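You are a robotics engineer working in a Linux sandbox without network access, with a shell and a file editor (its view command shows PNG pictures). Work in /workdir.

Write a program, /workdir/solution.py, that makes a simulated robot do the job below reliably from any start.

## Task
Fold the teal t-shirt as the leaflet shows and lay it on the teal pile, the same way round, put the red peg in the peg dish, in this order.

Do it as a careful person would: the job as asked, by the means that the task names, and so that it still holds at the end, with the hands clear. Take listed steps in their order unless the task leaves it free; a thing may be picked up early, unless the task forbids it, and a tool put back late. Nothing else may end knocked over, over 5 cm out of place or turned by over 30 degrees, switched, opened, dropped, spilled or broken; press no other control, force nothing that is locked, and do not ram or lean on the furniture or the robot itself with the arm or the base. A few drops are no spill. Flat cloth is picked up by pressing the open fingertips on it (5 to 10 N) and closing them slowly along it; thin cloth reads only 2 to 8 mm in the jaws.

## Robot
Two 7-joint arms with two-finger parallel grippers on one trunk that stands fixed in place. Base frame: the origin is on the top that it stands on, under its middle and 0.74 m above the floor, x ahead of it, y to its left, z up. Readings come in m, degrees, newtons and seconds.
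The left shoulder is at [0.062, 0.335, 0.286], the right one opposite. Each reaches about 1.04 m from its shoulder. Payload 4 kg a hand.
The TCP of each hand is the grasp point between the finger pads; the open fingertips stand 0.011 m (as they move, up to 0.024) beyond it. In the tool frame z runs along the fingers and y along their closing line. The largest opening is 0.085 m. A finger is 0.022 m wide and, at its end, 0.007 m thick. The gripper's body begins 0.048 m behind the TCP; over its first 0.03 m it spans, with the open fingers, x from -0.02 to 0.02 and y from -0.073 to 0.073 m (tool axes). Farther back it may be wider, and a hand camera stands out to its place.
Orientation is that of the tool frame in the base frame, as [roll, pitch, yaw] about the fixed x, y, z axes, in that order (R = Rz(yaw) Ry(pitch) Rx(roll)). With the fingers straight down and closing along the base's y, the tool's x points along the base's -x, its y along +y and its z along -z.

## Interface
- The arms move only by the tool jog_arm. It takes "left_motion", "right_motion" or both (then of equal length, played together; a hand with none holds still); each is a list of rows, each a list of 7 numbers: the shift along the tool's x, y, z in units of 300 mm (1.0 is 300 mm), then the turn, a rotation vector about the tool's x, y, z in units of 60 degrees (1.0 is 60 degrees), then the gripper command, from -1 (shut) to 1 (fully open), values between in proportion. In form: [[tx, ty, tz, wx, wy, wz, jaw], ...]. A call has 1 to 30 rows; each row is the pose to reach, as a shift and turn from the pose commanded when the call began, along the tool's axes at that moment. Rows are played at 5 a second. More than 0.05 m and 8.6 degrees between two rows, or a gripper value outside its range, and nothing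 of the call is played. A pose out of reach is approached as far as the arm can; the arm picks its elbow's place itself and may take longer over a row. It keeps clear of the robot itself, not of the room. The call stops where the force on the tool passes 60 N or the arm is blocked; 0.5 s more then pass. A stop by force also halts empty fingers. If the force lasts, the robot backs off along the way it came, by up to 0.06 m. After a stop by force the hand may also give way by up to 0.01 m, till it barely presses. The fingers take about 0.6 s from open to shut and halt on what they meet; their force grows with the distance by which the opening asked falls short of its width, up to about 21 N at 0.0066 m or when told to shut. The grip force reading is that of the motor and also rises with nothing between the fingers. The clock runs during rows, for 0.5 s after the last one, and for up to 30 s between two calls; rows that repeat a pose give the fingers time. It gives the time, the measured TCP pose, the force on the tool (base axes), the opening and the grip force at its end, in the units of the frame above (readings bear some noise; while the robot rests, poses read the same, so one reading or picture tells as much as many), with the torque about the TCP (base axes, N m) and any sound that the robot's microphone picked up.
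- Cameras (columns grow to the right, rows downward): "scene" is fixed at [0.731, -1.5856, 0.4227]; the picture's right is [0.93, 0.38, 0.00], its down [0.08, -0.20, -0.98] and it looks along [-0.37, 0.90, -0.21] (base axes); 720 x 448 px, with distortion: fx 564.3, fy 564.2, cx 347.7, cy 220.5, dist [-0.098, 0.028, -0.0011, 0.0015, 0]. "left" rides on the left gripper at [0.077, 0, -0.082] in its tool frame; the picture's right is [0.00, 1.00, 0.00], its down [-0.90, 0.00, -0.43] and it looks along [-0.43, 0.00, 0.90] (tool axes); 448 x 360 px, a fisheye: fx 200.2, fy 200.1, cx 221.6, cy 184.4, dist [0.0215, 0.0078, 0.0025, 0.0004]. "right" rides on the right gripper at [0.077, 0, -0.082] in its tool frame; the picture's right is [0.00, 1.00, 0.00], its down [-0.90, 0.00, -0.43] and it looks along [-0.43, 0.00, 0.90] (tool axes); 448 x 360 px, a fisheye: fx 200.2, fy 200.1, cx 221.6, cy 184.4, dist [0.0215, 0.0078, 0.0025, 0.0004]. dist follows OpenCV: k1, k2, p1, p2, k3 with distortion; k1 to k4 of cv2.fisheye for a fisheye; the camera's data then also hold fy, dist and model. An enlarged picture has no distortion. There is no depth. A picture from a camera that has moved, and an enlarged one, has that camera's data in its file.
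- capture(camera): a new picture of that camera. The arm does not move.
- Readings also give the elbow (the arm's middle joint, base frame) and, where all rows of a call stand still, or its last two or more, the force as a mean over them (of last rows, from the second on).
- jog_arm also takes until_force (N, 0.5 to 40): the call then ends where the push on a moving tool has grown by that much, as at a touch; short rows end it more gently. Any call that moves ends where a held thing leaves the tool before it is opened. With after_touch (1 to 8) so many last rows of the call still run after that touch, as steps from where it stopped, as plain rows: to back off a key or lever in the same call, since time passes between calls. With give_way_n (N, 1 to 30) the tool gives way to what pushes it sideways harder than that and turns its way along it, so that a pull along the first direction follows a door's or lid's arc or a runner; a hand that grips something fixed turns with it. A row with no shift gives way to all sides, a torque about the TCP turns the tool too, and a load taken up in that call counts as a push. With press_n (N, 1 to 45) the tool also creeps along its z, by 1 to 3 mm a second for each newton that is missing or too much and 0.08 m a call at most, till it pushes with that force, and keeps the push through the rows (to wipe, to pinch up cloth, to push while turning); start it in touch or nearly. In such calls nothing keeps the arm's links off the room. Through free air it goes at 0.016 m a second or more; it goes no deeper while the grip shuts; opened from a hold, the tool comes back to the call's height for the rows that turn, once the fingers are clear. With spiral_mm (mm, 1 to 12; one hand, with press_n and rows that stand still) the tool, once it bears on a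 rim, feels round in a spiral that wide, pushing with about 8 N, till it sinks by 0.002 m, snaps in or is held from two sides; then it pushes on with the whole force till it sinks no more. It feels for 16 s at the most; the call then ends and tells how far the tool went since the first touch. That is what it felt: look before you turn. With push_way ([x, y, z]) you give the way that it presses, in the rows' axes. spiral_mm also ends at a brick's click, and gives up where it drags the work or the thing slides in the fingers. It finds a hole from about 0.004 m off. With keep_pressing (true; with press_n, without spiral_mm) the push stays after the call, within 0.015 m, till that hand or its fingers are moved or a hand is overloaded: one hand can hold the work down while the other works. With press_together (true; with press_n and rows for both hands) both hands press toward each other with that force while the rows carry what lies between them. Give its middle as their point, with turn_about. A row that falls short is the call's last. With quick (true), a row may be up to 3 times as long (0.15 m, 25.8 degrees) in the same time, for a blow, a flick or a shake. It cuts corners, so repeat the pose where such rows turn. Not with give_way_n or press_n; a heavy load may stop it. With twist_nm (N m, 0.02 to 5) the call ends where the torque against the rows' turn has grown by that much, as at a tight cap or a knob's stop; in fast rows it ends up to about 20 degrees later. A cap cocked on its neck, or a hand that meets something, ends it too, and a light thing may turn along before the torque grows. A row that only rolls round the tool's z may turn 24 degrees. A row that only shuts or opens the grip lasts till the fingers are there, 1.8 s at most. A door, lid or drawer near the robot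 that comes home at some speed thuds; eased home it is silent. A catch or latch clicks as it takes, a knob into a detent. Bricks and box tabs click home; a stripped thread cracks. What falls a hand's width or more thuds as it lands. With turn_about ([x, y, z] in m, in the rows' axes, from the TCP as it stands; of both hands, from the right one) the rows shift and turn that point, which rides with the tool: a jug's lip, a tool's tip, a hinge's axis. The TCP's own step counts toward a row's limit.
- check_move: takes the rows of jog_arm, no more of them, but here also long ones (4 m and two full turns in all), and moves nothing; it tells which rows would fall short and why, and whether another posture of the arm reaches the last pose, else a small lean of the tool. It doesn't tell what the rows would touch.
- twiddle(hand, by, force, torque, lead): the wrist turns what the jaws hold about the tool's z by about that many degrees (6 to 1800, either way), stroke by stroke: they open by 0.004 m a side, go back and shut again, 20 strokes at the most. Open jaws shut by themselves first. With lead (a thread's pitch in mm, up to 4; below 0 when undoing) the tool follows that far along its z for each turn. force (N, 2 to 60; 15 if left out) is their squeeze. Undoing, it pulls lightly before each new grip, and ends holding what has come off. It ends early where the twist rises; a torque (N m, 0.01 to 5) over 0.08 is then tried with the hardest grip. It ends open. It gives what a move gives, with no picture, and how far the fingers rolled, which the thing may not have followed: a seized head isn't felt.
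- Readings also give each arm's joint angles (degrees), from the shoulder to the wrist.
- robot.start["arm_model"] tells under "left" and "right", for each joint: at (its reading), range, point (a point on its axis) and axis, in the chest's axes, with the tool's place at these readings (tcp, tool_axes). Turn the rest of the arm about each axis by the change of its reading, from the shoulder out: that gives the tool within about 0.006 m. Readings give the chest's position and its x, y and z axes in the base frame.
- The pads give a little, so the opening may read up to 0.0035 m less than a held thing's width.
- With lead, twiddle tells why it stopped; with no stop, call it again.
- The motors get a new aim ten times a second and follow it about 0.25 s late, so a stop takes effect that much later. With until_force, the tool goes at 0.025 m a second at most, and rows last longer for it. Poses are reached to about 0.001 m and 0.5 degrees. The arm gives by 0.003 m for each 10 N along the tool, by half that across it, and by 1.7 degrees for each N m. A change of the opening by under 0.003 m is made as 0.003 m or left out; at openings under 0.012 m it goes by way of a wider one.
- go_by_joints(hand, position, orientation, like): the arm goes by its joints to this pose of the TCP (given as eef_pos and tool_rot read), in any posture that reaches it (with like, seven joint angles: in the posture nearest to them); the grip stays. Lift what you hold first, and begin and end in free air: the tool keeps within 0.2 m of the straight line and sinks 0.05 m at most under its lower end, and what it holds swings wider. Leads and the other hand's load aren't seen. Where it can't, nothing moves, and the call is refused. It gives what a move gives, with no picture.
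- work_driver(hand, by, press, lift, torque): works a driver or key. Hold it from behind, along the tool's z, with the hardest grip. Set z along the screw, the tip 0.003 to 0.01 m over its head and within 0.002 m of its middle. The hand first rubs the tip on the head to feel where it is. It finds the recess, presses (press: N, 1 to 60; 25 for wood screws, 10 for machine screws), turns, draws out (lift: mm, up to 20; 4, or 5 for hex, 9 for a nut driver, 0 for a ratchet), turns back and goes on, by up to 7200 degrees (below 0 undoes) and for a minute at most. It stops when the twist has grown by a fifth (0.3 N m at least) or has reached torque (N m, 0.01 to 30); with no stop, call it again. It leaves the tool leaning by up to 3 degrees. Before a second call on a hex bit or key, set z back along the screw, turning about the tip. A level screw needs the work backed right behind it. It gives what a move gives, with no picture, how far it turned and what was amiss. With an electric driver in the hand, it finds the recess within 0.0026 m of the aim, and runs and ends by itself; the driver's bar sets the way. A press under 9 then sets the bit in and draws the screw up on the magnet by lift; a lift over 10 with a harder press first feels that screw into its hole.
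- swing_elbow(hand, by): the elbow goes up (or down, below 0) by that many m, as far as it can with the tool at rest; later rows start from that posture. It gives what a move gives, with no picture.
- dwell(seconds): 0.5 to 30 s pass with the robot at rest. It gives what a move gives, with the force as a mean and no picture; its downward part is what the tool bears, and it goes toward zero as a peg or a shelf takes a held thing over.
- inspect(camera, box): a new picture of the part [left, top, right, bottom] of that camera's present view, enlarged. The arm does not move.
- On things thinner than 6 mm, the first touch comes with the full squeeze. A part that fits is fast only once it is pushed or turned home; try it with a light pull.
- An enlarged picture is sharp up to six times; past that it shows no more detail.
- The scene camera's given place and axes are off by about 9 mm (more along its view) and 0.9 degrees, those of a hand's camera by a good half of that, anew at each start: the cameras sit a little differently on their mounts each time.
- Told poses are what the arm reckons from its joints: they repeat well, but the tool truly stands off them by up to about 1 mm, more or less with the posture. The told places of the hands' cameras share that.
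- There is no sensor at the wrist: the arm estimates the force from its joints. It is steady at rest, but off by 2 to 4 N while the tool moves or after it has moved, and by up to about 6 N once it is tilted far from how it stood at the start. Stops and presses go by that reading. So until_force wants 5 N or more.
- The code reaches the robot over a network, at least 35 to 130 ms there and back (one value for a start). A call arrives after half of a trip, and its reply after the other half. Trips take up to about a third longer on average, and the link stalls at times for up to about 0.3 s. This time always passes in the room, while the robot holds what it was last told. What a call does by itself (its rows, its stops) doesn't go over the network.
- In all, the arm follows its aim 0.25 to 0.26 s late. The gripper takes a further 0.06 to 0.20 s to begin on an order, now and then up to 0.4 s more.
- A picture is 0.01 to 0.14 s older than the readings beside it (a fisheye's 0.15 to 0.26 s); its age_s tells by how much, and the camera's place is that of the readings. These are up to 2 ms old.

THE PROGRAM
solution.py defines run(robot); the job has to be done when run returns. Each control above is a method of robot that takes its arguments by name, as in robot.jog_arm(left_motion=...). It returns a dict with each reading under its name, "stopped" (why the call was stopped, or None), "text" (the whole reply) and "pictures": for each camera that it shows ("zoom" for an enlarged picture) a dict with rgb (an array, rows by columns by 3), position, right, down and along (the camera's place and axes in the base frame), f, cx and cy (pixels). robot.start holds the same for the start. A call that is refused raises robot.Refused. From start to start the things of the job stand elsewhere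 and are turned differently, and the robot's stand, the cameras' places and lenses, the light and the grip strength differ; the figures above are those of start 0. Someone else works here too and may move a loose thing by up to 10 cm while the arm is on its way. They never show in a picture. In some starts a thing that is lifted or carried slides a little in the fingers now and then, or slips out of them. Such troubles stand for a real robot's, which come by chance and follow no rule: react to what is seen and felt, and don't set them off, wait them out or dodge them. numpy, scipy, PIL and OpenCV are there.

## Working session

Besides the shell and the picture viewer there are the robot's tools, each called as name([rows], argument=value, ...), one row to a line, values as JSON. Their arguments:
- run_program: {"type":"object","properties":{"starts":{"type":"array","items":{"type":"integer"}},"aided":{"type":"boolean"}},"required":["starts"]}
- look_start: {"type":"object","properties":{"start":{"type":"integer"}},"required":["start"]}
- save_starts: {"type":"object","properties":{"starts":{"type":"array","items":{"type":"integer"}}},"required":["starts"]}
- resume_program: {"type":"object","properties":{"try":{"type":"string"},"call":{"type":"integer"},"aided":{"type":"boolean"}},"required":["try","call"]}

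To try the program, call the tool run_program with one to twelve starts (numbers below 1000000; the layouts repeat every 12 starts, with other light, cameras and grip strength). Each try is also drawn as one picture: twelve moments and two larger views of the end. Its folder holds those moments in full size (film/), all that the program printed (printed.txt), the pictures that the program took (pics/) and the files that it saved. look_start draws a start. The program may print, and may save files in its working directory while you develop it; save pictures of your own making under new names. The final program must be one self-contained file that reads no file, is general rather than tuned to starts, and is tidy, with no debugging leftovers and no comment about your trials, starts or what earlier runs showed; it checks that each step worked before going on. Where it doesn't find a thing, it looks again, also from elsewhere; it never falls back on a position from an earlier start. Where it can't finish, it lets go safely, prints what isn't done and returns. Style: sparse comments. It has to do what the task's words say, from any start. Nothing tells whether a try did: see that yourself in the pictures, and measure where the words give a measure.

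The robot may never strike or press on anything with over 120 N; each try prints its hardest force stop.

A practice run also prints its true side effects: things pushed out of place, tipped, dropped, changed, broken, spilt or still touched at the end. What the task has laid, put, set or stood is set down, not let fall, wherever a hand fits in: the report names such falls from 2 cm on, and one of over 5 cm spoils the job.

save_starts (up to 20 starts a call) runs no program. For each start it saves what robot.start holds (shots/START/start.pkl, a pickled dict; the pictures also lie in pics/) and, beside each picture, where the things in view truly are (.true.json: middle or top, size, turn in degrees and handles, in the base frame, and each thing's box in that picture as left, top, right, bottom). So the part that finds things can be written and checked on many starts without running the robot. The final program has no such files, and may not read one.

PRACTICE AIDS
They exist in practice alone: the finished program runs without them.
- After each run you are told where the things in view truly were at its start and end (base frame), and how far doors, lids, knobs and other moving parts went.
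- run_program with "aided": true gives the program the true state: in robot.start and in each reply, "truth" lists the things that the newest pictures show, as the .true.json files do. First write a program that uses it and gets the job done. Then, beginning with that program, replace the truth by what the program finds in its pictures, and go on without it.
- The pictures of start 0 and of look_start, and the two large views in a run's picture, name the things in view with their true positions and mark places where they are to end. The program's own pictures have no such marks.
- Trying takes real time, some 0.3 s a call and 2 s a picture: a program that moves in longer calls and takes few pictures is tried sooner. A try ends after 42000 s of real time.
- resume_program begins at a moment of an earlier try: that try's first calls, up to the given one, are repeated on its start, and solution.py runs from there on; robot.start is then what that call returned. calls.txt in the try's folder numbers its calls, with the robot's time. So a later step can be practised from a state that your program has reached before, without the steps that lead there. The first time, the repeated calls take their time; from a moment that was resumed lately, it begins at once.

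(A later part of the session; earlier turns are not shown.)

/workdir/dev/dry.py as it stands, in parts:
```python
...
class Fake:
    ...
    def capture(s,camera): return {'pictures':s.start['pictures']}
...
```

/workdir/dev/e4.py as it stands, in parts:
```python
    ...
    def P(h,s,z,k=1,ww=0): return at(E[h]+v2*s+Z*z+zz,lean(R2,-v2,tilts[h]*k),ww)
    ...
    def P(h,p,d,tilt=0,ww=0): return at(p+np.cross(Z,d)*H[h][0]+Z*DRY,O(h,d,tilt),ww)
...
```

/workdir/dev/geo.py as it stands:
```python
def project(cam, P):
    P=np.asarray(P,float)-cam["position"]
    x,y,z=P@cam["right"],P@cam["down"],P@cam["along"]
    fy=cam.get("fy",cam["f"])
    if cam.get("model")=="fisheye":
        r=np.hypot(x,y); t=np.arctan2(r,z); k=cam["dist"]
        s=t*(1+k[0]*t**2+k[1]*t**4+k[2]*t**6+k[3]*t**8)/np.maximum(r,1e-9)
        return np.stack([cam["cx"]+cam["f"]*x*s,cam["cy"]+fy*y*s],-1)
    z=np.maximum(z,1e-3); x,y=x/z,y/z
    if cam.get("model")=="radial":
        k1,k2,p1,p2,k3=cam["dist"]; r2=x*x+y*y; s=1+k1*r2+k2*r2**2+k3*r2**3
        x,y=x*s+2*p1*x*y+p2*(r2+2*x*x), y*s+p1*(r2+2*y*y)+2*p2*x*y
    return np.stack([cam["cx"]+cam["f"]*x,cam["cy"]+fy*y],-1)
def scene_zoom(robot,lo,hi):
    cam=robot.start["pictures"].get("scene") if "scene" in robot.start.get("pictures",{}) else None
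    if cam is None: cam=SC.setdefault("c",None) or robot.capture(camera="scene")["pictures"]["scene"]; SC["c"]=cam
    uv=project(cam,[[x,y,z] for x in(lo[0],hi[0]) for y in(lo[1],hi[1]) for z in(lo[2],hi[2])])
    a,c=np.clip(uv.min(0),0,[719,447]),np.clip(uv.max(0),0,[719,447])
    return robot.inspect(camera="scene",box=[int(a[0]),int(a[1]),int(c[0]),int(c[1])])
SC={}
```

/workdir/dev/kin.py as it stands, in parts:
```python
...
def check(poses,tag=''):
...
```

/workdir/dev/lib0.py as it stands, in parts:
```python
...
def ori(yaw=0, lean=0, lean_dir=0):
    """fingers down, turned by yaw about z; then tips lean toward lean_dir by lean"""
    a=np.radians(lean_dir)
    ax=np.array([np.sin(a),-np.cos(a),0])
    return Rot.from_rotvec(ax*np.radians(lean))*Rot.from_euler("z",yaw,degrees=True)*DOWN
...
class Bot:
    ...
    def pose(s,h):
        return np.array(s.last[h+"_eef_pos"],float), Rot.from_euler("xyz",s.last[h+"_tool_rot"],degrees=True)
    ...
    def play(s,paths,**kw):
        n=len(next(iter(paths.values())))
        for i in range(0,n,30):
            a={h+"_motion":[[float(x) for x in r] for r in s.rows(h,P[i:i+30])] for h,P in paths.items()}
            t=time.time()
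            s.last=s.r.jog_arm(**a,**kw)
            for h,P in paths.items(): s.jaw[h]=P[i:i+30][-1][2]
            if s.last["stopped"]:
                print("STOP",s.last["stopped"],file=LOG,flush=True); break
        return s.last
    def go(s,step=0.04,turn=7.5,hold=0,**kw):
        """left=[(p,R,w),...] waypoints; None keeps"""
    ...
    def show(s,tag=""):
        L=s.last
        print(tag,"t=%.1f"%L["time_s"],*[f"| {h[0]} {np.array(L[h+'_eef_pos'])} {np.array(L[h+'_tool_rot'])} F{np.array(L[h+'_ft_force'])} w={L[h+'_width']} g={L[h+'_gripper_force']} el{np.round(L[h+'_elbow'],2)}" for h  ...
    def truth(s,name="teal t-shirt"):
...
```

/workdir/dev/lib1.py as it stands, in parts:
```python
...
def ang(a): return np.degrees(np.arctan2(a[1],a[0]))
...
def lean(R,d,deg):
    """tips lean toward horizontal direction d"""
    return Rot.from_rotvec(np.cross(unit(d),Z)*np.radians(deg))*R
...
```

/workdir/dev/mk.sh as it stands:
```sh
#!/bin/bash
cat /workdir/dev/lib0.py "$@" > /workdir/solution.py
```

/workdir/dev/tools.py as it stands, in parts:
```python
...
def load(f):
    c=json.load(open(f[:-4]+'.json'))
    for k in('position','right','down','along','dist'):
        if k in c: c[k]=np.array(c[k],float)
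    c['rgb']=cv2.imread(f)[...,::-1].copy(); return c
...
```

```bash
cd /workdir; cat dev/e4.py; cat dev/dry.py dev/kin.py dev/tools.py dev/mont.py
```

```text
DRY=DRYVAL
def cam_pose(c,yaw,tilt=40):
    R=ori(yaw); R=lean(R,R.apply([1,0,0]),tilt)
    return np.array(c)-R.apply([0.077,0,-0.082]),R,0.085
def shot(b,robot,h):
    r=robot.capture(camera=h); b.T=r.get("truth"); return r["pictures"][h]
def thing(b,name):
    return [t for t in b.T if t["name"]==name]
def pinch2(b,G,press=7,base=0.003):
    """G: hand -> (point, R, w, shift)"""
    base+=DRY
    b.go(**{h:[at(g[0]+Z*(base+0.04),g[1],g[2]),at(g[0]+Z*(base+0.008+edge_drop(g[1])),g[1],g[2]),at(g[0]+Z*(base-0.002+edge_drop(g[1])),g[1],g[2])] for h,g in G.items()},step=0.045,turn=8.4)
    b.show("down")
    n=int(np.ceil(max(g[2] for g in G.values())/0.005)); P={}
    for h,(p,R,w,sh) in G.items():
        p0=b.pose(h)[0]; P[h]=[]
        for i in range(n+2):
            t=min(1,(i+1)/n); q=at(p+sh*t,R,w*(1-t))[0]; q[2]=p0[2]+0.85*(tip(w*(1-t))-tip(w))*abs(R.apply(Z)[2])
            P[h].append((q,R,w*(1-t)))
    b.play(P,**({} if DRY else {"press_n":press})); b.show("shut")
def side(b,robot,N,u,sgn,V,dest,tilts,tag):
    """dest: (N,u) of the shirt afterwards"""
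    w=V["w"]; v=np.cross(Z,u)*sgn; U={"left":V["uL"],"right":0.38}; vc=0.094
    pinch2(b,{h:(N+u*U[h]+v*vc,ori(ang(u)+180),w,-v*w/2) for h in U},press=V["press"])
    N2,u2=dest; v2=np.cross(Z,u2)*sgn
    S={h:N+u*U[h]+v*(vc-w/2) for h in U}; E={h:N2+u2*(U[h]+(0.002 if h=="right" else -0.002))+v2*(vc-w/2) for h in U}
    R2=ori(ang(u2)+180); H=0.158-w/2; zz=Z*DRY
    def P(h,s,z,k=1,ww=0): return at(E[h]+v2*s+Z*z+zz,lean(R2,-v2,tilts[h]*k),ww)
    back=-(H+0.035) if sgn>0 else -(H+0.012+V["drag"])
    top=H+0.018
    def up(h,f):
        t=E[h]+v2*back; a=f*np.pi/2
        k=(1-np.cos(a))*0.5+0.5*f if sgn<0 else f
        return at(S[h]+(t-S[h])*k+Z*(0.004+(top-0.004)*(np.sin(a)*0.5+0.5*f))+zz,lean(ori(ang(u)*(1-f)+ang(u2)*f+180),-v2,tilts[h]*0.5*f))
    b.go(**{h:[up(h,f) for f in(0.1,0.25,0.4,0.55,0.7,0.85,1)] for h in U},step=0.04,turn=8.4); b.show(tag+" up"); zoom(robot,hi=(0.6,-0.03,0.2))
    W=[(back+0.02,H-0.003,0.7),(back+0.045,H-0.02,0.9),(back*0.55,0.062,1),(back*0.42,0.044,1)]
    b.go(**{h:[P(h,*x) for x in W] for h in U},step=0.03,turn=8.4); b.show(tag+" mid"); zoom(robot,hi=(0.6,-0.03,0.08))
    W=[(back*0.28,0.03,1),(back*0.14,0.02,1),(0,0.016,1)]
    b.go(**{h:[P(h,*x) for x in W] for h in U},step=0.03,turn=8.4); b.show(tag+" low"); zoom(robot,hi=(0.6,-0.03,0.05))
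    W=[(0.002,0.018,1,0.012),(0.004,0.019,1,0.022),(0.008,0.02,1,0.024),(0.025,0.022,0.8,0.024),(0.045,0.024,0.6,0.024),(0.055,0.05,0.4,0.024),(0.04,0.09,0.2,0.024)]
    b.go(**{h:[P(h,*x) for x in W] for h in U},step=0.045,turn=8.4); b.show(tag+" off")
def look(b,robot,y):
    b.go(left=[([0.3,0.0,0.2],ori(180),0.085),([0.32,0.1,0.25],None)],right=[([0.48,y,0.25],None,0.085),cam_pose([0.38,y,0.42],180)],step=0.048,turn=8.4); b.show("look")
    shot(b,robot,"right"); robot.inspect(camera="right",box=[124,40,324,240]); zoom(robot,hi=(0.6,-0.03,0.03))
def middle(b,robot,N,u,V,pile):
    v=np.cross(Z,u); w=V["w3"]; c=N+u*0.222
    H={"left":(0.0,0,90)} if V["one"] else {"left":(0.055,22,270),"right":(-0.055,-22,90)}
    def O(h,d,tilt=0):
        n=np.cross(Z,d); return lean(lean(ori(ang(d)+H[h][2]),-n,H[h][1]),-d,tilt)
    def P(h,p,d,tilt=0,ww=0): return at(p+np.cross(Z,d)*H[h][0]+Z*DRY,O(h,d,tilt),ww)
    if V["one"]: b.go(left=(c+v*0.15+Z*0.15,O("left",u)),right=([0.42,-0.45,0.3],ori(180)),step=0.048,turn=8.4)
    else: b.go(left=(c+v*0.13+Z*0.13,O("left",u)),right=(c-v*0.13+Z*0.13,O("right",u)),step=0.048,turn=8.4)
    pinch2(b,{h:(c+v*H[h][0],O(h,u),w,-u*w/2) for h in H},press=V["press3"],base=0.005 if V["one"] else 0.008); zoom(robot,hi=(0.6,-0.03,0.06))
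    s=c-u*w/2; L=0.222-w/2; k=V["arc"]
    b.go(**{h:[P(h,s-u*k*z+Z*z,u) for z in(0.02,0.06,0.10)] for h in H},step=0.03); b.show("half"); zoom(robot,hi=(0.6,-0.03,0.15))
    b.go(**{h:[P(h,s-u*k*min(z,0.15)+Z*z,u) for z in(0.15,0.20,0.24)] for h in H},step=0.035); b.show("up"); zoom(robot,hi=(0.5,-0.03,0.28))
    pc=np.array(pile["centre"]); top=pile["foot_top_z"][1]; d=rz(pile["yaw"]-90).apply([1,0,0]); e=pc+d*(0.113-w/2); e[2]=top
    th=V["tilt3"]
    b.go(**{h:[P(h,e-d*(L+0.03)+Z*(L+0.02),d,th*0.4)] for h in H},step=0.035,turn=8.4); b.show("there"); zoom(robot,(0.2,0,0),(0.6,0.33,0.28))
    W=[(-L-0.015,L-0.008,0.6),(-L+0.02,L-0.018,0.8),(-0.11,0.13,1)]
    b.go(**{h:[P(h,e+d*a+Z*z,d,th*f) for a,z,f in W] for h in H},step=0.025,turn=8.4); b.show("lay1"); zoom(robot,(0.25,0,0),(0.6,0.33,0.2))
    W=[(-0.07,0.09,1),(-0.035,0.055,1),(-0.012,0.035,1),(0,0.028,1)]
    b.go(**{h:[P(h,e+d*a+Z*z,d,th*f) for a,z,f in W] for h in H},step=0.025,turn=8.4); b.show("lay2"); zoom(robot,(0.25,0,0),(0.6,0.33,0.12))
    W=[(0.002,0.03,1,0.025),(0.004,0.031,1,0.038),(0.008,0.032,1,0.04),(0.03,0.036,0.8,0.04),(0.055,0.04,0.55,0.04),(0.07,0.06,0.35,0.04),(0.06,0.10,0.15,0.04)]
    b.go(**{h:[P(h,e+d*a+Z*z,d,th*f,ww) for a,z,f,ww in W] for h in H},step=0.045,turn=8.4); b.show("off")
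    b.go(left=cam_pose([pc[0],pc[1],0.33],H["left"][2]+ang(d),35),right=([0.45,-0.3,0.25],None),step=0.048,turn=8.4)
    shot(b,robot,"left"); robot.inspect(camera="left",box=[124,60,324,260]); zoom(robot,(pc[0]-0.14,pc[1]-0.13,0),(pc[0]+0.14,pc[1]+0.13,0.09))
def run(robot):
    b=Bot(robot); k=which(robot); b.T=robot.start["truth"]
    V=dict(w=[0.05,0.065,0.08][k%3],press=[7,10][k//3%2],uL=[0.06,0.12][k//6],drag=[0.0,0.03][k%2],one=k%4<2,w3=0.08,press3=10,arc=[0,0.7][k//2%2] if k%4<2 else 0,tilt3=40 if k%4<2 else 28)
    V["arc"]=[0,0.8][k%2] if V["one"] else 0; t1=[35,15][k//2%2]
    print(k,V,t1,file=LOG)
    b.go(left=cam_pose([0.33,0.15,0.42],0,25),right=cam_pose([0.33,-0.28,0.45],0,25),step=0.048,turn=8.4); shot(b,robot,"left"); shot(b,robot,"right")
    b.go(left=[([0.36,0.15,0.33],ori(90)),cam_pose([0.33,0.15,0.42],180,35)],step=0.048,turn=8.4); shot(b,robot,"left")
    p,R,_=cam_pose([0.38,-0.28,0.45],180)
    b.last=robot.go_by_joints(hand="right",position=list(p),orientation=list(R.as_euler("xyz",degrees=True)),like=LIKE); b.show("posture")
    shot(b,robot,"right")
    pile=max(thing(b,"folded teal t-shirt"),key=lambda t:t["centre"][2])
    b.last["truth"]=b.T; N,u,v=frame(b)
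    a=np.radians(pile["yaw"]-90); edge=pile["centre"][1]-0.0945*np.cos(a)-0.1145*abs(np.sin(a))-0.01
    y1=min(-0.095,edge-0.075); X=np.array([1.,0,0])
    b.go(left=([0.25,-0.05,0.15],ori(180)),right=([0.52,-0.25,0.15],ori(180)),step=0.048,turn=8.4)
    side(b,robot,N,u,1,V,(np.array([0.152,y1-0.094,0]),X),{"left":t1,"right":t1},"S1")
    look(b,robot,y1-0.12)
    T=thing(b,"teal t-shirt")[0]; print(T,file=LOG); C=np.array(T["own_corners"]); N=np.array(T["neck"]); N[2]=0
    u=rz(ang(C[0]-N)+np.degrees(np.arctan2(0.1665,0.434))).apply(X)
    if DRY: N,u=np.array([0.152,y1-0.094,0]),X
    b.go(left=([0.25,-0.12,0.15],ori(180)),right=([0.52,-0.33,0.15],ori(180)),step=0.048,turn=8.4)
    v=np.cross(Z,u)
    side(b,robot,N,u,-1,V,(N-v*V["drag"],u),{"left":0,"right":40},"S2")
    look(b,robot,y1-0.1)
    T=thing(b,"teal t-shirt")[0]; print(T,file=LOG)
    if not DRY: N=np.array(T["neck"]); N[2]=0
    middle(b,robot,N,u,V,pile)
    print(thing(b,"teal t-shirt"),file=LOG,flush=True)
import sys,pickle,json,numpy as np
sys.path.insert(0,'/workdir/dev'); import kin
from scipy.spatial.transform import Rotation as Rot
class Fake:
    class Refused(Exception): pass
    def __init__(s,k,every=4):
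        s.start=pickle.load(open(f'/workdir/shots/{k}/start.pkl','rb')); s.every=every
        s.start['truth']=json.load(open(f'/workdir/shots/{k}/pics/000_scene.true.json'))['things']
        s.st={a:b for a,b in s.start.items() if a!='pictures'}; s.t=0
    def jog_arm(s,left_motion=None,right_motion=None,**kw):
        M={h:m for h,m in(('left',left_motion),('right',right_motion)) if m}
        P0={h:(np.array(s.st[h+'_eef_pos']),Rot.from_euler('xyz',s.st[h+'_tool_rot'],degrees=True)) for h in('left','right')}
        n=len(next(iter(M.values()))); assert 1<=n<=30; cur=dict(P0)
        for i in range(n):
            for h,m in M.items():
                r=np.array(m[i]); p,R=P0[h]; q=(p+R.apply(r[:3]*0.3),R*Rot.from_rotvec(r[3:6]*60,degrees=True))
                if np.linalg.norm(q[0]-cur[h][0])>0.05 or np.degrees((cur[h][1].inv()*q[1]).magnitude())>8.6: print("REFUSED row",i)
                cur[h]=q
            if i==n-1 or (i%s.every==s.every-1): kin.check(cur,f'  {i:2d}')
        s.st=dict(s.st)
        for h in M:
            s.st[h+'_eef_pos']=list(cur[h][0]); s.st[h+'_tool_rot']=list(cur[h][1].as_euler('xyz',degrees=True)); s.st[h+'_width']=max(0.005,(M[h][-1][6]+1)/2*0.085)
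        s.t+=n*0.2+0.6; s.st['time_s']=s.t; return s.st
    def capture(s,camera): return {'pictures':s.start['pictures']}
    def inspect(s,**k): return {}
    def __getattr__(s,n): return lambda **k: s.st
if __name__=='__main__':
    import warnings; warnings.simplefilter('ignore')
    G={}; exec(open('/workdir/solution.py').read(),G); G['Bot'].show=lambda s,tag='':None
    for k in sys.argv[1:]:
        f=Fake(int(k),8); G['run'](f); print('sim time',f.t)
import numpy as np
SH={'left':np.array([0.062,0.335,0.286]),'right':np.array([0.062,-0.335,0.286])}
A,B,T=0.4208,0.3143,0.31
def segd(p,q,r,s):
    t=np.linspace(0,1,12)[:,None]; a=p+(q-p)*t; d=s-r
    k=np.clip((a-r)@d/(d@d),0,1)[:,None]
    return np.linalg.norm(a-r-k*d,axis=1).min()
def arm(h,p,R,swivel=0):
    z=R.apply([0,0,1]); W=p-z*T; S=SH[h]; d=np.linalg.norm(W-S); e=(W-S)/d
    dd=np.clip(d,0.243,0.734); a=(A*A-B*B+dd*dd)/(2*dd); r=np.sqrt(max(A*A-a*a,0))
    up=np.array([0,0,1.])-e*e[2]; up/=np.linalg.norm(up); sd=np.cross(e,up)
    E=S+e*a+r*(up*np.cos(np.radians(swivel))+sd*np.sin(np.radians(swivel)))
    f=(W-E)/np.linalg.norm(W-E); q6=np.degrees(np.arccos(f@z))
    x=R.apply([1,0,0]); y=R.apply([0,1,0])
    caps=[(S*[1,1,0],S,0.048,'base'),(S,E,0.055,'upper'),(E,W,0.045,'fore'),(W,p-z*0.09,0.045,'wrist'),(p-z*0.07-y*0.04,p-z*0.07+y*0.04,0.025,'body'),(p-z*0.05,p+z*0.015,0.013,'fing'),(p-z*0.11+x*0.04,p-z*0.085+x*0.08,0.02,'cam')]
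    return dict(d=d,q6=q6,caps=caps,W=W,E=E)
def check(poses,tag=''):
    M={h:arm(h,np.array(v[0],float),v[1]) for h,v in poses.items()}
    s=tag
    for h,m in M.items():
        own=min(segd(c[0],c[1],m['caps'][0][0],m['caps'][0][1])-c[2]-0.048 for c in m['caps'][3:])
        low=min(min(c[0][2],c[1][2])-c[2] for c in (m['caps'][3],m['caps'][4],m['caps'][6]))
        s+=f" | {h[0]} p{np.round(poses[h][0],3)} d={m['d']:.3f}{'!' if not 0.25<m['d']<0.725 else ''} q6={m['q6']:.0f}{'!' if m['q6']>114 else ''} own={own:.2f} low={low:.3f}"
    if len(M)==2:
        c=min((segd(a[0],a[1],b[0],b[1])-a[2]-b[2],a[3],b[3]) for a in M['left']['caps'] for b in M['right']['caps'])
        s+=f" | gap {c[0]:.3f} {c[1]}-{c[2]}{' !!' if c[0]<0.02 else ''}"
    print(s)
import pickle
from scipy.spatial.transform import Rotation as Rot
from scipy.optimize import least_squares
AM=pickle.load(open('/workdir/shots/0/start.pkl','rb'))['arm_model']
def fk(h,q):
    m=AM[h]; R=np.eye(3); t=np.zeros(3); pts=[]
    for a,p,ax,qq in zip(m['at'],m['point'],m['axis'],q):
        p=np.array(p); pts.append(R@p+t+[0,0,0.2858])
        Q=Rot.from_rotvec(np.array(ax)/np.linalg.norm(ax)*np.radians(qq-a)).as_matrix()
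        t=t+R@(p-Q@p); R=R@Q
    return R@np.array(m['tcp'])+t+[0,0,0.2858], Rot.from_matrix(R@np.array(m['tool_axes']).T), pts
def ik(h,p,R,swivel,q0=None):
    E=arm(h,np.array(p,float),R,swivel)['E']
    def f(q):
        a,b,pts=fk(h,q); return np.r_[a-p,(b.inv()*R).as_rotvec()*0.3,(pts[3]-E)*0.05]
    best=None
    for q7 in(-120,0,120):
      for s in (-1,1):
        r=least_squares(f,[0,40,s*30,80,0,60,q7],bounds=([-175,0,-175,2,-175,0,-175],[175,126,175,145,175,117,175]))
        if best is None or r.cost<best.cost: best=r
    return best.x.round(0),best.cost,E.round(2)
import json,cv2,numpy as np,glob,os
exec(open('/workdir/dev/geo.py').read())
def load(f):
    c=json.load(open(f[:-4]+'.json'))
    for k in('position','right','down','along','dist'):
        if k in c: c[k]=np.array(c[k],float)
    c['rgb']=cv2.imread(f)[...,::-1].copy(); return c
def ortho(cam,x0=0.05,x1=0.68,y0=-0.62,y1=0.35,res=0.001,z=0.003,grid=True):
    X,Y=np.meshgrid(np.arange(x0,x1,res),np.arange(y0,y1,res),indexing='ij')
    uv=project(cam,np.stack([X,Y,X*0+z],-1)).astype(np.float32)
    im=cv2.remap(cam['rgb'],uv[...,0],uv[...,1],cv2.INTER_CUBIC)[...,::-1].copy()
    if grid:
        o=im.copy()
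        for x in np.arange(np.ceil(x0*20)/20,x1,0.05):
            r=int(round((x-x0)/res)); cv2.line(o,(0,r),(im.shape[1],r),(0,0,0),1); cv2.putText(im,'%.2f'%x,(0,r),0,0.35,(0,0,255),1)
        for y in np.arange(np.ceil(y0*20)/20,y1,0.05):
            r=int(round((y-y0)/res)); cv2.line(o,(r,0),(r,im.shape[0]),(0,0,0),1); cv2.putText(im,'%.2f'%y,(r,10),0,0.35,(0,0,255),1)
        im=cv2.addWeighted(im,0.8,o,0.2,0)
    return im
import cv2,glob,numpy as np,sys
def mont(fs,cols=3,out='/workdir/pics/z.png',W=640):
    ims=[]
    for f in fs:
        i=cv2.imread(f); s=W/i.shape[1]; i=cv2.resize(i,None,fx=s,fy=s,interpolation=cv2.INTER_AREA if s<1 else cv2.INTER_CUBIC)
        cv2.putText(i,f.split('/')[-1],(4,16),0,0.5,(0,0,255),2); ims.append(i)
    while len(ims)%cols: ims.append(ims[0]*0)
    rows=[]
    for k in range(0,len(ims),cols):
        H=max(i.shape[0] for i in ims[k:k+cols])
        rows.append(np.hstack([cv2.copyMakeBorder(i,0,H-i.shape[0],0,W-i.shape[1],0) for i in ims[k:k+cols]]))
    cv2.imwrite(out,np.vstack(rows))
if __name__=="__main__":
    mont(sys.argv[3:],int(sys.argv[1]),W=int(sys.argv[2]))
```

View /workdir/start0/pics/000_scene.png

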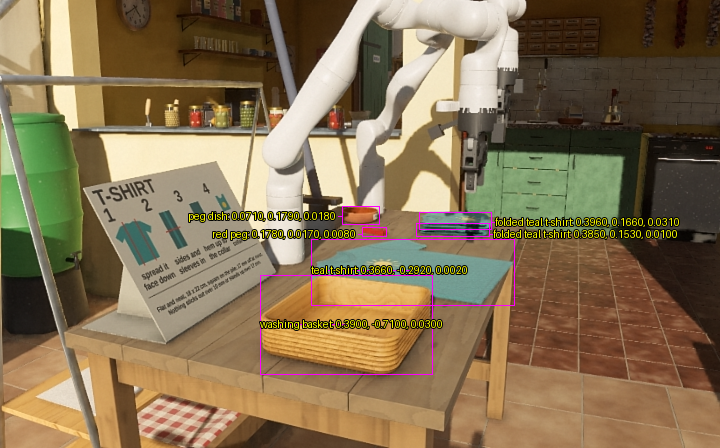

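```bash
cd /workdir; ls runs/007_start0 runs/007_start0/pics; cat runs/007_start0/log.txt | cut -c1-330; cat dev/e3.py; python3 - <<'E'
import json
T=json.load(open('shots/0/pics/000_scene.true.json'))
for t in T['things']: print(t)
E
```

```text
runs/007_start0:
calls.txt
film
film.png
log.txt
pics
printed.txt
solution.py

runs/007_start0/pics:
000_left.json
000_left.png
000_right.json
000_right.png
000_scene.json
000_scene.png
008_zoom.json
008_zoom.png
010_zoom.json
010_zoom.png
013_zoom.json
013_zoom.png
017_right.json
017_right.png
018_zoom.json
018_zoom.png
down t=6.8 | l [ 0.5521 -0.2197  0.0254] [180.  -12.   -5.3] F[ 1.   0.4 -0.3] w=0.0456 g=0.1 el[ 0.28 -0.    0.43] | r [ 0.252  -0.1913  0.0258] [-179.9  -12.1  174.3] F[1.2 1.  0.5] w=0.0456 g=0.8 el[ 0.2  -0.07  0.59] rt=54
shut t=12.1 | l [ 0.5529 -0.2215  0.0269] [179.8 -11.9  -5.7] F[0.1 1.4 7.2] w=0.0034 g=13.2 el[0.28 0.   0.43] | r [ 0.2526 -0.1905  0.0275] [179.5 -11.6 174.7] F[0.4 1.3 7.5] w=0.0034 g=20.4 el[ 0.19 -0.07  0.59] rt=584
 t=14.6 | l [ 0.5465 -0.2434  0.1836] [-180.   -12.1   -5.4] F[-0.6  0.4 -0.9] w=0.0034 g=13.0 el[0.3  0.01 0.41] | r [ 0.2494 -0.2205  0.2009] [-179.6  -12.2  174.5] F[ 0.1  0.2 -1.3] w=0.0034 g=21.0 el[ 0.06 -0.11  0.65] rt=781
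 t=16.8 | l [ 0.5566 -0.1607  0.104 ] [179.9 -12.1  -5.4] F[-1.2  0.1  0.1] w=0.0034 g=13.1 el[0.27 0.04 0.51] | r [ 0.2579 -0.131   0.1032] [-180.   -12.1  174.6] F[ 1.1 -1.3  0.2] w=0.0034 g=20.5 el[ 0.08 -0.02  0.57] rt=926
 t=18.3 | l [ 0.5617 -0.11    0.0346] [-180.   -12.1   -5.4] F[ 0.6 -0.2 -0.2] w=0.0034 g=13.4 el[0.28 0.05 0.51] | r [ 0.2629 -0.0807  0.035 ] [-180.   -12.1  174.6] F[ 0.2 -1.3  0.4] w=0.0034 g=20.7 el[0.09 0.02 0.51] rt=1032
def under(b,robot,w,press):
    N,u,v=frame(b); Rl=lean(ori(ang(u)+180),u,12); Rr=lean(ori(ang(u)),-u,12)
    gr=N+u*0.075+v*0.09; gl=N+u*0.385+v*0.09
    b.go(left=([0.52,-0.05,0.2],ori(90)),right=([0.33,-0.28,0.2],Rr),step=0.048,turn=8.4)
    pinch(b,{"left":(gl,Rl,w,0*u),"right":(gr,Rr,w,0*u)},press=press)
    def go(pts,**k): b.go(left=[at(gl+v*a+Z*z,Rl) for a,z in pts],right=[at(gr+v*a+Z*z,Rr) for a,z in pts],**k); b.show(); zoom(robot,hi=(0.6,-0.03,0.2))
    go([(0,0.03),(-0.01,0.11),(-0.03,0.18)],step=0.03)
    go([(0.01,0.14),(0.06,0.08)],step=0.025)
    go([(0.11,0.012)],step=0.025)
    b.go(left=[at(gl+v*0.115+Z*0.012,Rl,0.035),at(gl+v*0.115+Z*0.08,Rl,0.035),at([0.4,0.2,0.2],Rl,0.085)],right=[at(gr+v*0.115+Z*0.012,Rr,0.035),at(gr+v*0.115+Z*0.08,Rr,0.035),([0.32,-0.28,0.3],Rr,0.085)],step=0.045)
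    survey(b,robot)
def edge_fold(b,robot,h,e,v,flap,w,inset,tilt0,tilt1,tiltend,perp=False,yaw=0,press=7):
    """e: edge point, v: outward"""
    R=ori(ang(v)-90+(90 if perp else 0)+yaw)
    if perp:
        g=e-v*0.012; pinch(b,{h:(g,R,w,0*v)},press=press); s=g; r=flap-0.02
    else:
        g=e-v*(inset+w/2)
        pinch(b,{h:(g,lean(R,-v,tilt0),w,-v*w/2,lean(R,-v,tilt1))},press=press,base=0.003 if tilt0==0 else 0.002); s=g-v*w/2; r=flap-inset-w
    robot.capture(camera=h)
    f=e-v*flap; W=[]
    for a in np.radians([25,50,75,100,125,150]):
        t=tilt1+(-tiltend-tilt1)*a/np.pi
        W.append(at(f+v*r*np.cos(a)+Z*(0.004+r*np.sin(a)*0.9),lean(R,-v,t)))
    Re=lean(R,v,tiltend); end=f-v*(r-0.006)+Z*0.014
    W.append(at(end,Re))
    b.go(**{h:W},step=0.035,turn=8.4); b.show("over"); robot.capture(camera=h)
    b.go(**{h:[at(end-v*0.004+Z*0.004,Re,0.014),at(end-v*0.015+Z*0.01,Re,0.02),at(end-v*0.03+Z*0.02,Re,0.02),at(end-v*0.05+Z*0.09,lean(R,v,tiltend*0.5),0.03)]},step=0.03,turn=8.4); b.show("off")
    robot.capture(camera=h); zoom(robot,hi=(0.6,-0.1,0.03))
def seq(b,robot,order,**k):
    N,u,v=frame(b)
    b.go(left=([0.4,0.2,0.3],None),step=0.048)
    for o in order:
        if o=="s": edge_fold(b,robot,"right",N+u*0.115+v*0.24,v,0.15,**{**k,"tiltend":min(k["tiltend"],0)})
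        else: edge_fold(b,robot,"right",N+u*0.395+v*0.1665,v,0.0765,**k)
    survey(b,robot)
def run(robot):
    b=Bot(robot); k=which(robot); print("variant",k); t0=time.time()
    if k==0: under(b,robot,0.045,7)
    if k==2: under(b,robot,0.028,0)
    if k==1: seq(b,robot,"h",w=0.03,inset=0.004,tilt0=0,tilt1=0,tiltend=45)
    if k==3: seq(b,robot,"h",w=0.02,inset=0.004,tilt0=0,tilt1=0,tiltend=45)
    if k==4: seq(b,robot,"h",w=0.032,inset=-0.004,tilt0=-6,tilt1=-20,tiltend=45,press=0)
    if k==5: seq(b,robot,"h",w=0.03,inset=0,tilt0=0,tilt1=0,tiltend=0,perp=True)
    if k==6: seq(b,robot,"h",w=0.024,inset=0.0,tilt0=-3,tilt1=-10,tiltend=45,press=0)
    if k==7: seq(b,robot,"h",w=0.045,inset=0.002,tilt0=0,tilt1=0,tiltend=45,press=0)
    if k in(8,9):
        N,u,v=frame(b); RR={"left":ori(ang(u)),"right":ori(ang(u)+180)}; w=0.03 if k==8 else 0.022; ins=0.004
        E={"left":(N+u*0.11+v*0.243,0.153),"right":(N+u*0.40+v*0.1665,0.0765)}
        if k==8: b.go(left=([0.3,0,0.2],None),right=([0.5,-0.25,0.2],ori(90)),step=0.048,turn=8.4)
        else:
            b.go(left=([0.3,0,0.2],None),step=0.048,turn=8.4)
            b.last=robot.go_by_joints(hand="right",position=[0.5,-0.25,0.2],orientation=[180,0,0],like=[-31,46,-74,94,46,76,-51]); print(b.last["text"])
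        pinch(b,{h:(e-v*(ins+w/2),RR[h],w,-v*w/2) for h,(e,f) in E.items()},press=7 if k==8 else 0)
        def P(h,a,z=0,back=0,ww=0):
            e,f=E[h]; r=f-ins-w; a=np.radians(a)
            return at(e-v*(f+back)+v*r*np.cos(a)+Z*(0.004+z+r*np.sin(a)*0.9),RR[h],ww)
        b.go(**{h:[P(h,a) for a in(20,40,60,80,100)] for h in E},step=0.035); b.show(); zoom(robot,hi=(0.6,-0.1,0.15))
        b.go(**{h:[P(h,a) for a in(120,140,160)]+[P(h,180,0.01,-0.005)] for h in E},step=0.035); b.show(); zoom(robot,hi=(0.6,-0.1,0.05))
        b.go(**{h:[P(h,180,0.012,0,0.014),P(h,180,0.02,0.012,0.02),P(h,180,0.04,0.025,0.02),P(h,180,0.1,0.025,0.03)] for h in E},step=0.03); b.show()
        b.go(left=([0.3,0.1,0.2],None,0.085),right=([0.4,-0.28,0.36],ori(180,25.5,0),0.085),step=0.048); robot.capture(camera="right"); zoom(robot,hi=(0.6,-0.03,0.03))
    if k in(10,11):
        N,u,v=frame(b); R=ori(ang(u)+90); w=0.035; ins=0.004
        sp=0.135 if k==10 else 0.10
        gl=N+u*(0.434-ins-w/2)+v*sp; gr=gl-v*2*sp
        Rl=lean(R,-v,15)
        b.go(left=([0.5,0,0.15],Rl),right=([0.5,-0.42,0.15],R),step=0.048,turn=8.4)
        pinch(b,{"left":(gl,Rl,w,-u*w/2),"right":(gr,R,w,-u*w/2)})
        def P(c,a,t):
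            d=rz(a).apply([1,0,0]); n=np.cross(Z,d)
            return at(np.array(c)+n*sp,lean(lean(ori(a+90),-n,15),d,t)),at(np.array(c)-n*sp,lean(ori(a+90),d,t))
        def go(L,**k):
            Q=[P(*x) for x in L]; b.go(left=[q[0] for q in Q],right=[q[1] for q in Q],**k); b.show(); zoom(robot,hi=(0.6,-0.03,0.4))
        a0=ang(u); y=(gl+gr)[1]/2
        go([([0.53,y,0.06],a0,0),([0.45,y+0.01,0.25],a0,15),([0.45,-0.25,0.44],0,30)],step=0.04)
        go([([0.58,-0.25,0.44],0,45),([0.58,-0.25,0.38],0,45),([0.42,-0.25,0.21],0,20)],step=0.04)
        go([([0.32,-0.25,0.10],0,-10)],step=0.04)
    print("real",time.time()-t0)
{'name': 'teal t-shirt', 'centre': [0.366, -0.292, 0.002], 'corners': [[0.612, -0.149, -0.001], [0.275, -0.031, 0.003], [0.228, -0.533, 0.003], [0.581, -0.48, 0.002]], 'top_z': 0.008, 'own_corners': [[0.581, -0.48, 0.002], [0.612, -0.149, -0.001], [0.275, -0.031, 0.003], [0.228, -0.533, 0.003]], 'lies_open': 1.0, 'neck': [0.164, -0.273, 0.002], 'box': [311, 239, 514, 305]}
{'name': 'red peg', 'centre': [0.178, 0.017, 0.008], 'size': [0.08, 0.02, 0.016], 'yaw': 166.0, 'tilt': 0, 'foot_top_z': [0.0, 0.016], 'box': [362, 227, 386, 236]}
{'name': 'peg dish', 'centre': [0.071, 0.179, 0.018], 'size': [0.124, 0.118, 0.036], 'yaw': 102.0, 'tilt': 0, 'foot_top_z': [0.0, 0.036], 'box': [342, 206, 379, 224]}
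{'name': 'folded teal t-shirt', 'centre': [0.396, 0.166, 0.031], 'size': [0.189, 0.229, 0.021], 'yaw': 101.0, 'tilt': 0, 'foot_top_z': [0.021, 0.042], 'box': [419, 212, 491, 229]}
{'name': 'washing basket', 'centre': [0.39, -0.71, 0.03], 'size': [0.25, 0.23, 0.06], 'yaw': 90.0, 'tilt': 0, 'foot_top_z': [0.0, 0.06], 'box': [260, 275, 432, 374]}
{'name': 'folded teal t-shirt', 'centre': [0.385, 0.153, 0.01], 'size': [0.189, 0.229, 0.021], 'yaw': 99.0, 'tilt': 0, 'foot_top_z': [-0.002, 0.022], 'box': [416, 223, 489, 236]}
```

```bash
cd /workdir; python3 dev/mont.py 2 720 runs/007_start0/pics/008_zoom.png runs/007_start0/pics/010_zoom.png runs/007_start0/pics/013_zoom.png runs/007_start0/pics/018_zoom.png runs/007_start0/pics/017_right.png runs/007_start0/film.png
```

```text
(no output)
```

View /workdir/pics/z.png

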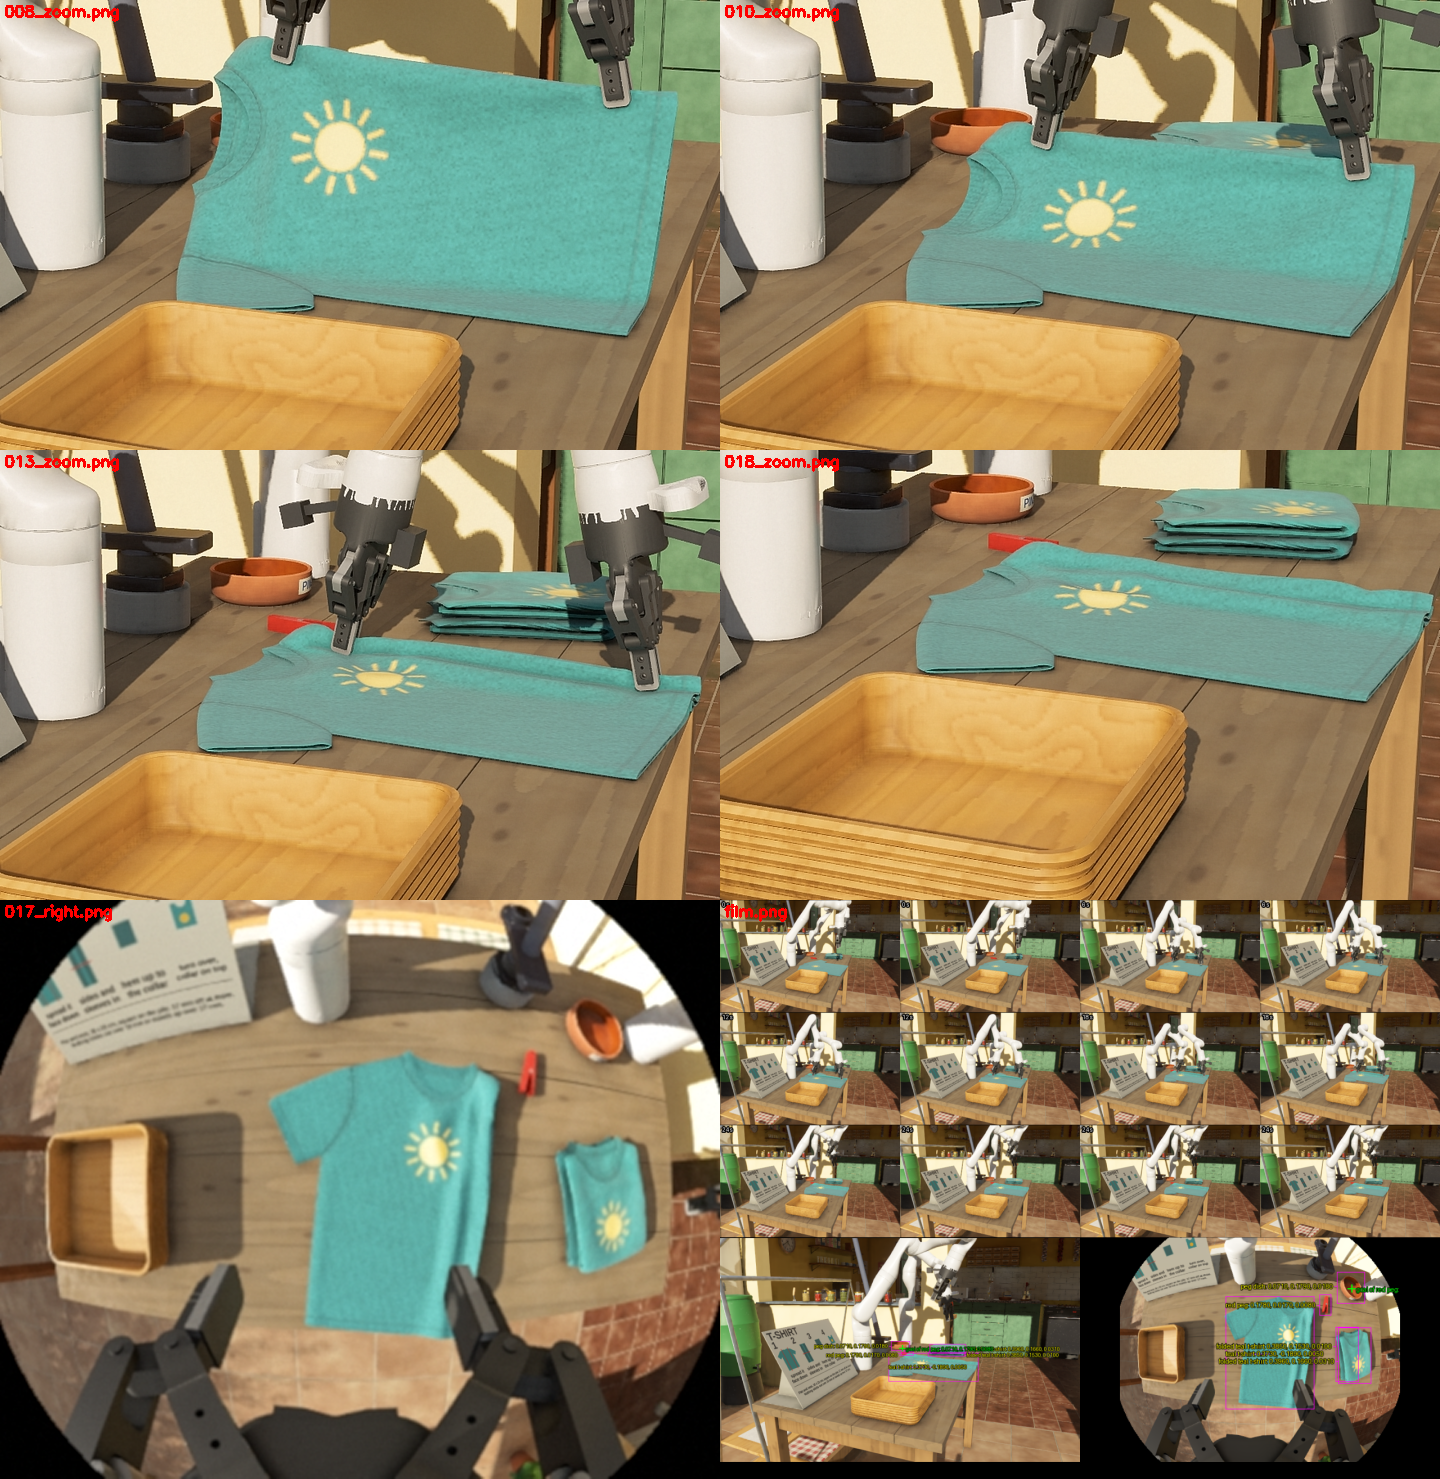

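```bash
cd /workdir; python3 - <<'E'
import sys; sys.path.insert(0,'dev')
import os; os.chdir('/workdir/dev')
exec(open('lib0.py').read()); exec(open('geo.py').read()); exec(open('lib1.py').read())
def cam_pose(c,yaw,tilt=40):
    R=ori(yaw); R=lean(R,R.apply([1,0,0]),tilt)
    return np.array(c)-R.apply([0.077,0,-0.082]),R,0.085
import kin
for t in(0,10,25,40):
    c=np.array([0.38,-0.28,0.45]); p,R,_=cam_pose(c,180,t)
    f=p+R.apply([0,0.043,0.011]); d=f-c; g=c+d*(-c[2]/d[2])
    al=R.apply([-0.43,0,0.9]); dn=R.apply([-0.9,0,-0.43]); a=184/200; d=al*np.cos(a)-dn*np.sin(a); g2=c+d*(-c[2]/d[2])
    print(t,'finger shadow',g,'top edge',g2); kin.check({'right':(p,R)})
E
```

```text
0 finger shadow [ 0.0074 -0.4881  0.    ] top edge [ 0.611 -0.28   0.   ]
 | r p[ 0.303 -0.28   0.368] d=0.463 q6=86 own=0.20 low=0.413
10 finger shadow [ 0.1241 -0.4644  0.    ] top edge [ 0.7213 -0.28    0.    ]
 | r p[ 0.318 -0.28   0.356] d=0.430 q6=74 own=0.20 low=0.400
25 finger shadow [ 0.2626 -0.4456  0.    ] top edge [ 0.9596 -0.28    0.    ]
 | r p[ 0.345 -0.28   0.343] d=0.375 q6=56 own=0.19 low=0.380
40 finger shadow [ 0.383  -0.4403  0.    ] top edge [ 1.4492 -0.28    0.    ]
 | r p[ 0.374 -0.28   0.338] d=0.315 q6=39 own=0.18 low=0.362
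```

```bash
cd /workdir; python3 - <<'E'
s=open('dev/e4.py').read()
s=s.replace("def cam_pose(c,yaw,tilt=40)","def cam_pose(c,yaw,tilt=10)")
s=s.replace("box=[124,40,324,240]","box=[112,20,332,240]").replace("box=[124,60,324,260]","box=[122,30,322,230]")
s=s.replace('H["left"][2]+ang(d),35)','H["left"][2]+ang(d))')
s=s.replace("cam_pose([0.33,0.15,0.42],0,25),right=cam_pose([0.33,-0.28,0.45],0,25)","cam_pose([0.33,0.15,0.42],0),right=cam_pose([0.36,-0.28,0.45],0)")
s=s.replace("cam_pose([0.33,0.15,0.42],180,35)","cam_pose([0.38,0.15,0.42],180)")
s=s.replace('''    p,R,_=cam_pose([0.38,-0.28,0.45],180)
    b.last=robot.go_by_joints(hand="right",position=list(p),orientation=list(R.as_euler("xyz",degrees=True)),like=LIKE); b.show("posture")
''','''    b.last=robot.go_by_joints(hand="right",position=[0.5,-0.25,0.2],orientation=[180,0,0],like=[-31,46,-74,94,46,76,-51]); b.show("posture")
    b.go(right=cam_pose([0.39,-0.28,0.45],180),step=0.048,turn=8.4); b.show("survey")
''')
open('dev/e4.py','w').write(s)
s=open('dev/dry.py').read()
s=s.replace("def capture(s,camera): return {'pictures':s.start['pictures']}","""def capture(s,camera): return {'pictures':s.start['pictures'],'truth':s.start['truth']}
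    def go_by_joints(s,hand,position,orientation,like=None):
        s.st=dict(s.st); s.st[hand+'_eef_pos']=position; s.st[hand+'_tool_rot']=orientation; s.t+=8; return s.st""")
open('dev/dry.py','w').write(s)
s=open('dev/lib0.py').read()
s=s.replace('''el{np.round(L[h+'_elbow'],2)}"''','''el{np.round(L[h+'_elbow'],2)} q{np.round(L[h+'_joint angles']).astype(int)}"''')
s=s.replace('''            if s.last["stopped"]:''','''            for h,P in paths.items():
                e=np.linalg.norm(s.pose(h)[0]-P[i:i+30][-1][0]); er=np.degrees((s.pose(h)[1].inv()*P[i:i+30][-1][1]).magnitude())
                if e>0.004 or er>2: print("SHORT",h,round(e,4),round(er,1),s.last["text"][:300] if e>0.01 or er>4 else "",file=LOG,flush=True)
            if s.last["stopped"]:''')
open('dev/lib0.py','w').write(s)
E
sed 's/DRYVAL/0.035/' dev/e4.py > /tmp/e4d.py; dev/mk.sh dev/geo.py dev/lib1.py /tmp/e4d.py; cd dev; python3 dry.py 0 2 | cut -c1-220 | grep -E '!|REF|sim' | head -60
```

```text
   6 | l p[ 0.21  -0.281  0.209] d=0.585 q6=51 own=0.49 low=0.238 | r p[ 0.534 -0.281  0.209] d=0.540 q6=69 own=0.39 low=0.238 | gap 0.007 wrist-upper !!
   5 | l p[ 0.212 -0.283  0.057] d=0.641 q6=63 own=0.52 low=0.102 | r p[ 0.532 -0.283  0.057] d=0.480 q6=40 own=0.38 low=0.102 | gap -0.025 fore-upper !!
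   7 | l p[ 0.212 -0.263  0.06 ] d=0.622 q6=60 own=0.50 low=0.105 | r p[ 0.532 -0.263  0.06 ] d=0.483 q6=41 own=0.38 low=0.105 | gap -0.016 fore-upper !!
  11 | l p[ 0.212 -0.258  0.059] d=0.617 q6=59 own=0.50 low=0.104 | r p[ 0.532 -0.258  0.059] d=0.483 q6=41 own=0.38 low=0.104 | gap -0.014 fore-upper !!
   2 | l p[ 0.21  -0.258  0.075] d=0.619 q6=61 own=0.50 low=0.120 | r p[ 0.534 -0.273  0.069] d=0.492 q6=58 own=0.38 low=0.072 | gap 0.016 fore-upper !!
   6 | l p[ 0.21  -0.298  0.149] d=0.673 q6=77 own=0.54 low=0.194 | r p[ 0.534 -0.301  0.148] d=0.502 q6=54 own=0.38 low=0.187 | gap -0.047 fore-upper !!
sim time 72.0
   5 | l p[ 0.205 -0.211  0.049] d=0.569 q6=51 own=0.45 low=0.094 | r p[ 0.525 -0.205  0.049] d=0.487 q6=40 own=0.39 low=0.094 | gap 0.013 fore-upper !!
   7 | l p[ 0.206 -0.231  0.057] d=0.590 q6=54 own=0.47 low=0.102 | r p[ 0.526 -0.225  0.057] d=0.483 q6=40 own=0.38 low=0.102 | gap -0.001 fore-upper !!
  15 | l p[ 0.206 -0.251  0.058] d=0.609 q6=58 own=0.49 low=0.103 | r p[ 0.526 -0.245  0.058] d=0.480 q6=40 own=0.38 low=0.103 | gap -0.012 fore-upper !!
  17 | l p[ 0.206 -0.251  0.058] d=0.609 q6=58 own=0.49 low=0.103 | r p[ 0.526 -0.245  0.058] d=0.480 q6=40 own=0.38 low=0.103 | gap -0.012 fore-upper !!
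   6 | l p[ 0.21  -0.285  0.194] d=0.636 q6=67 own=0.52 low=0.234 | r p[ 0.534 -0.285  0.194] d=0.527 q6=63 own=0.38 low=0.234 | gap -0.029 fore-upper !!
   5 | l p[ 0.212 -0.283  0.049] d=0.640 q6=62 own=0.52 low=0.094 | r p[ 0.532 -0.283  0.049] d=0.478 q6=39 own=0.38 low=0.094 | gap -0.022 fore-upper !!
   7 | l p[ 0.212 -0.263  0.057] d=0.622 q6=60 own=0.50 low=0.102 | r p[ 0.532 -0.263  0.057] d=0.482 q6=40 own=0.38 low=0.102 | gap -0.016 fore-upper !!
  15 | l p[ 0.212 -0.243  0.058] d=0.603 q6=57 own=0.49 low=0.103 | r p[ 0.532 -0.243  0.058] d=0.486 q6=41 own=0.39 low=0.103 | gap -0.005 fore-upper !!
  17 | l p[ 0.212 -0.243  0.058] d=0.603 q6=57 own=0.49 low=0.103 | r p[ 0.532 -0.243  0.058] d=0.486 q6=41 own=0.39 low=0.103 | gap -0.005 fore-upper !!
   6 | l p[ 0.21  -0.283  0.149] d=0.659 q6=74 own=0.52 low=0.194 | r p[ 0.534 -0.286  0.148] d=0.502 q6=53 own=0.38 low=0.187 | gap -0.038 fore-upper !!
   7 | l p[0.467 0.253 0.124] d=0.491 q6=67 own=0.31 low=0.138 | r p[0.523 0.138 0.124] d=0.770! q6=115! own=0.57 low=0.138 | gap 0.091 fing-fing
   6 | l p[0.513 0.275 0.198] d=0.467 q6=54 own=0.34 low=0.226 | r p[0.569 0.161 0.198] d=0.730! q6=98 own=0.59 low=0.226 | gap 0.089 fing-fing
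sim time 74.4
```

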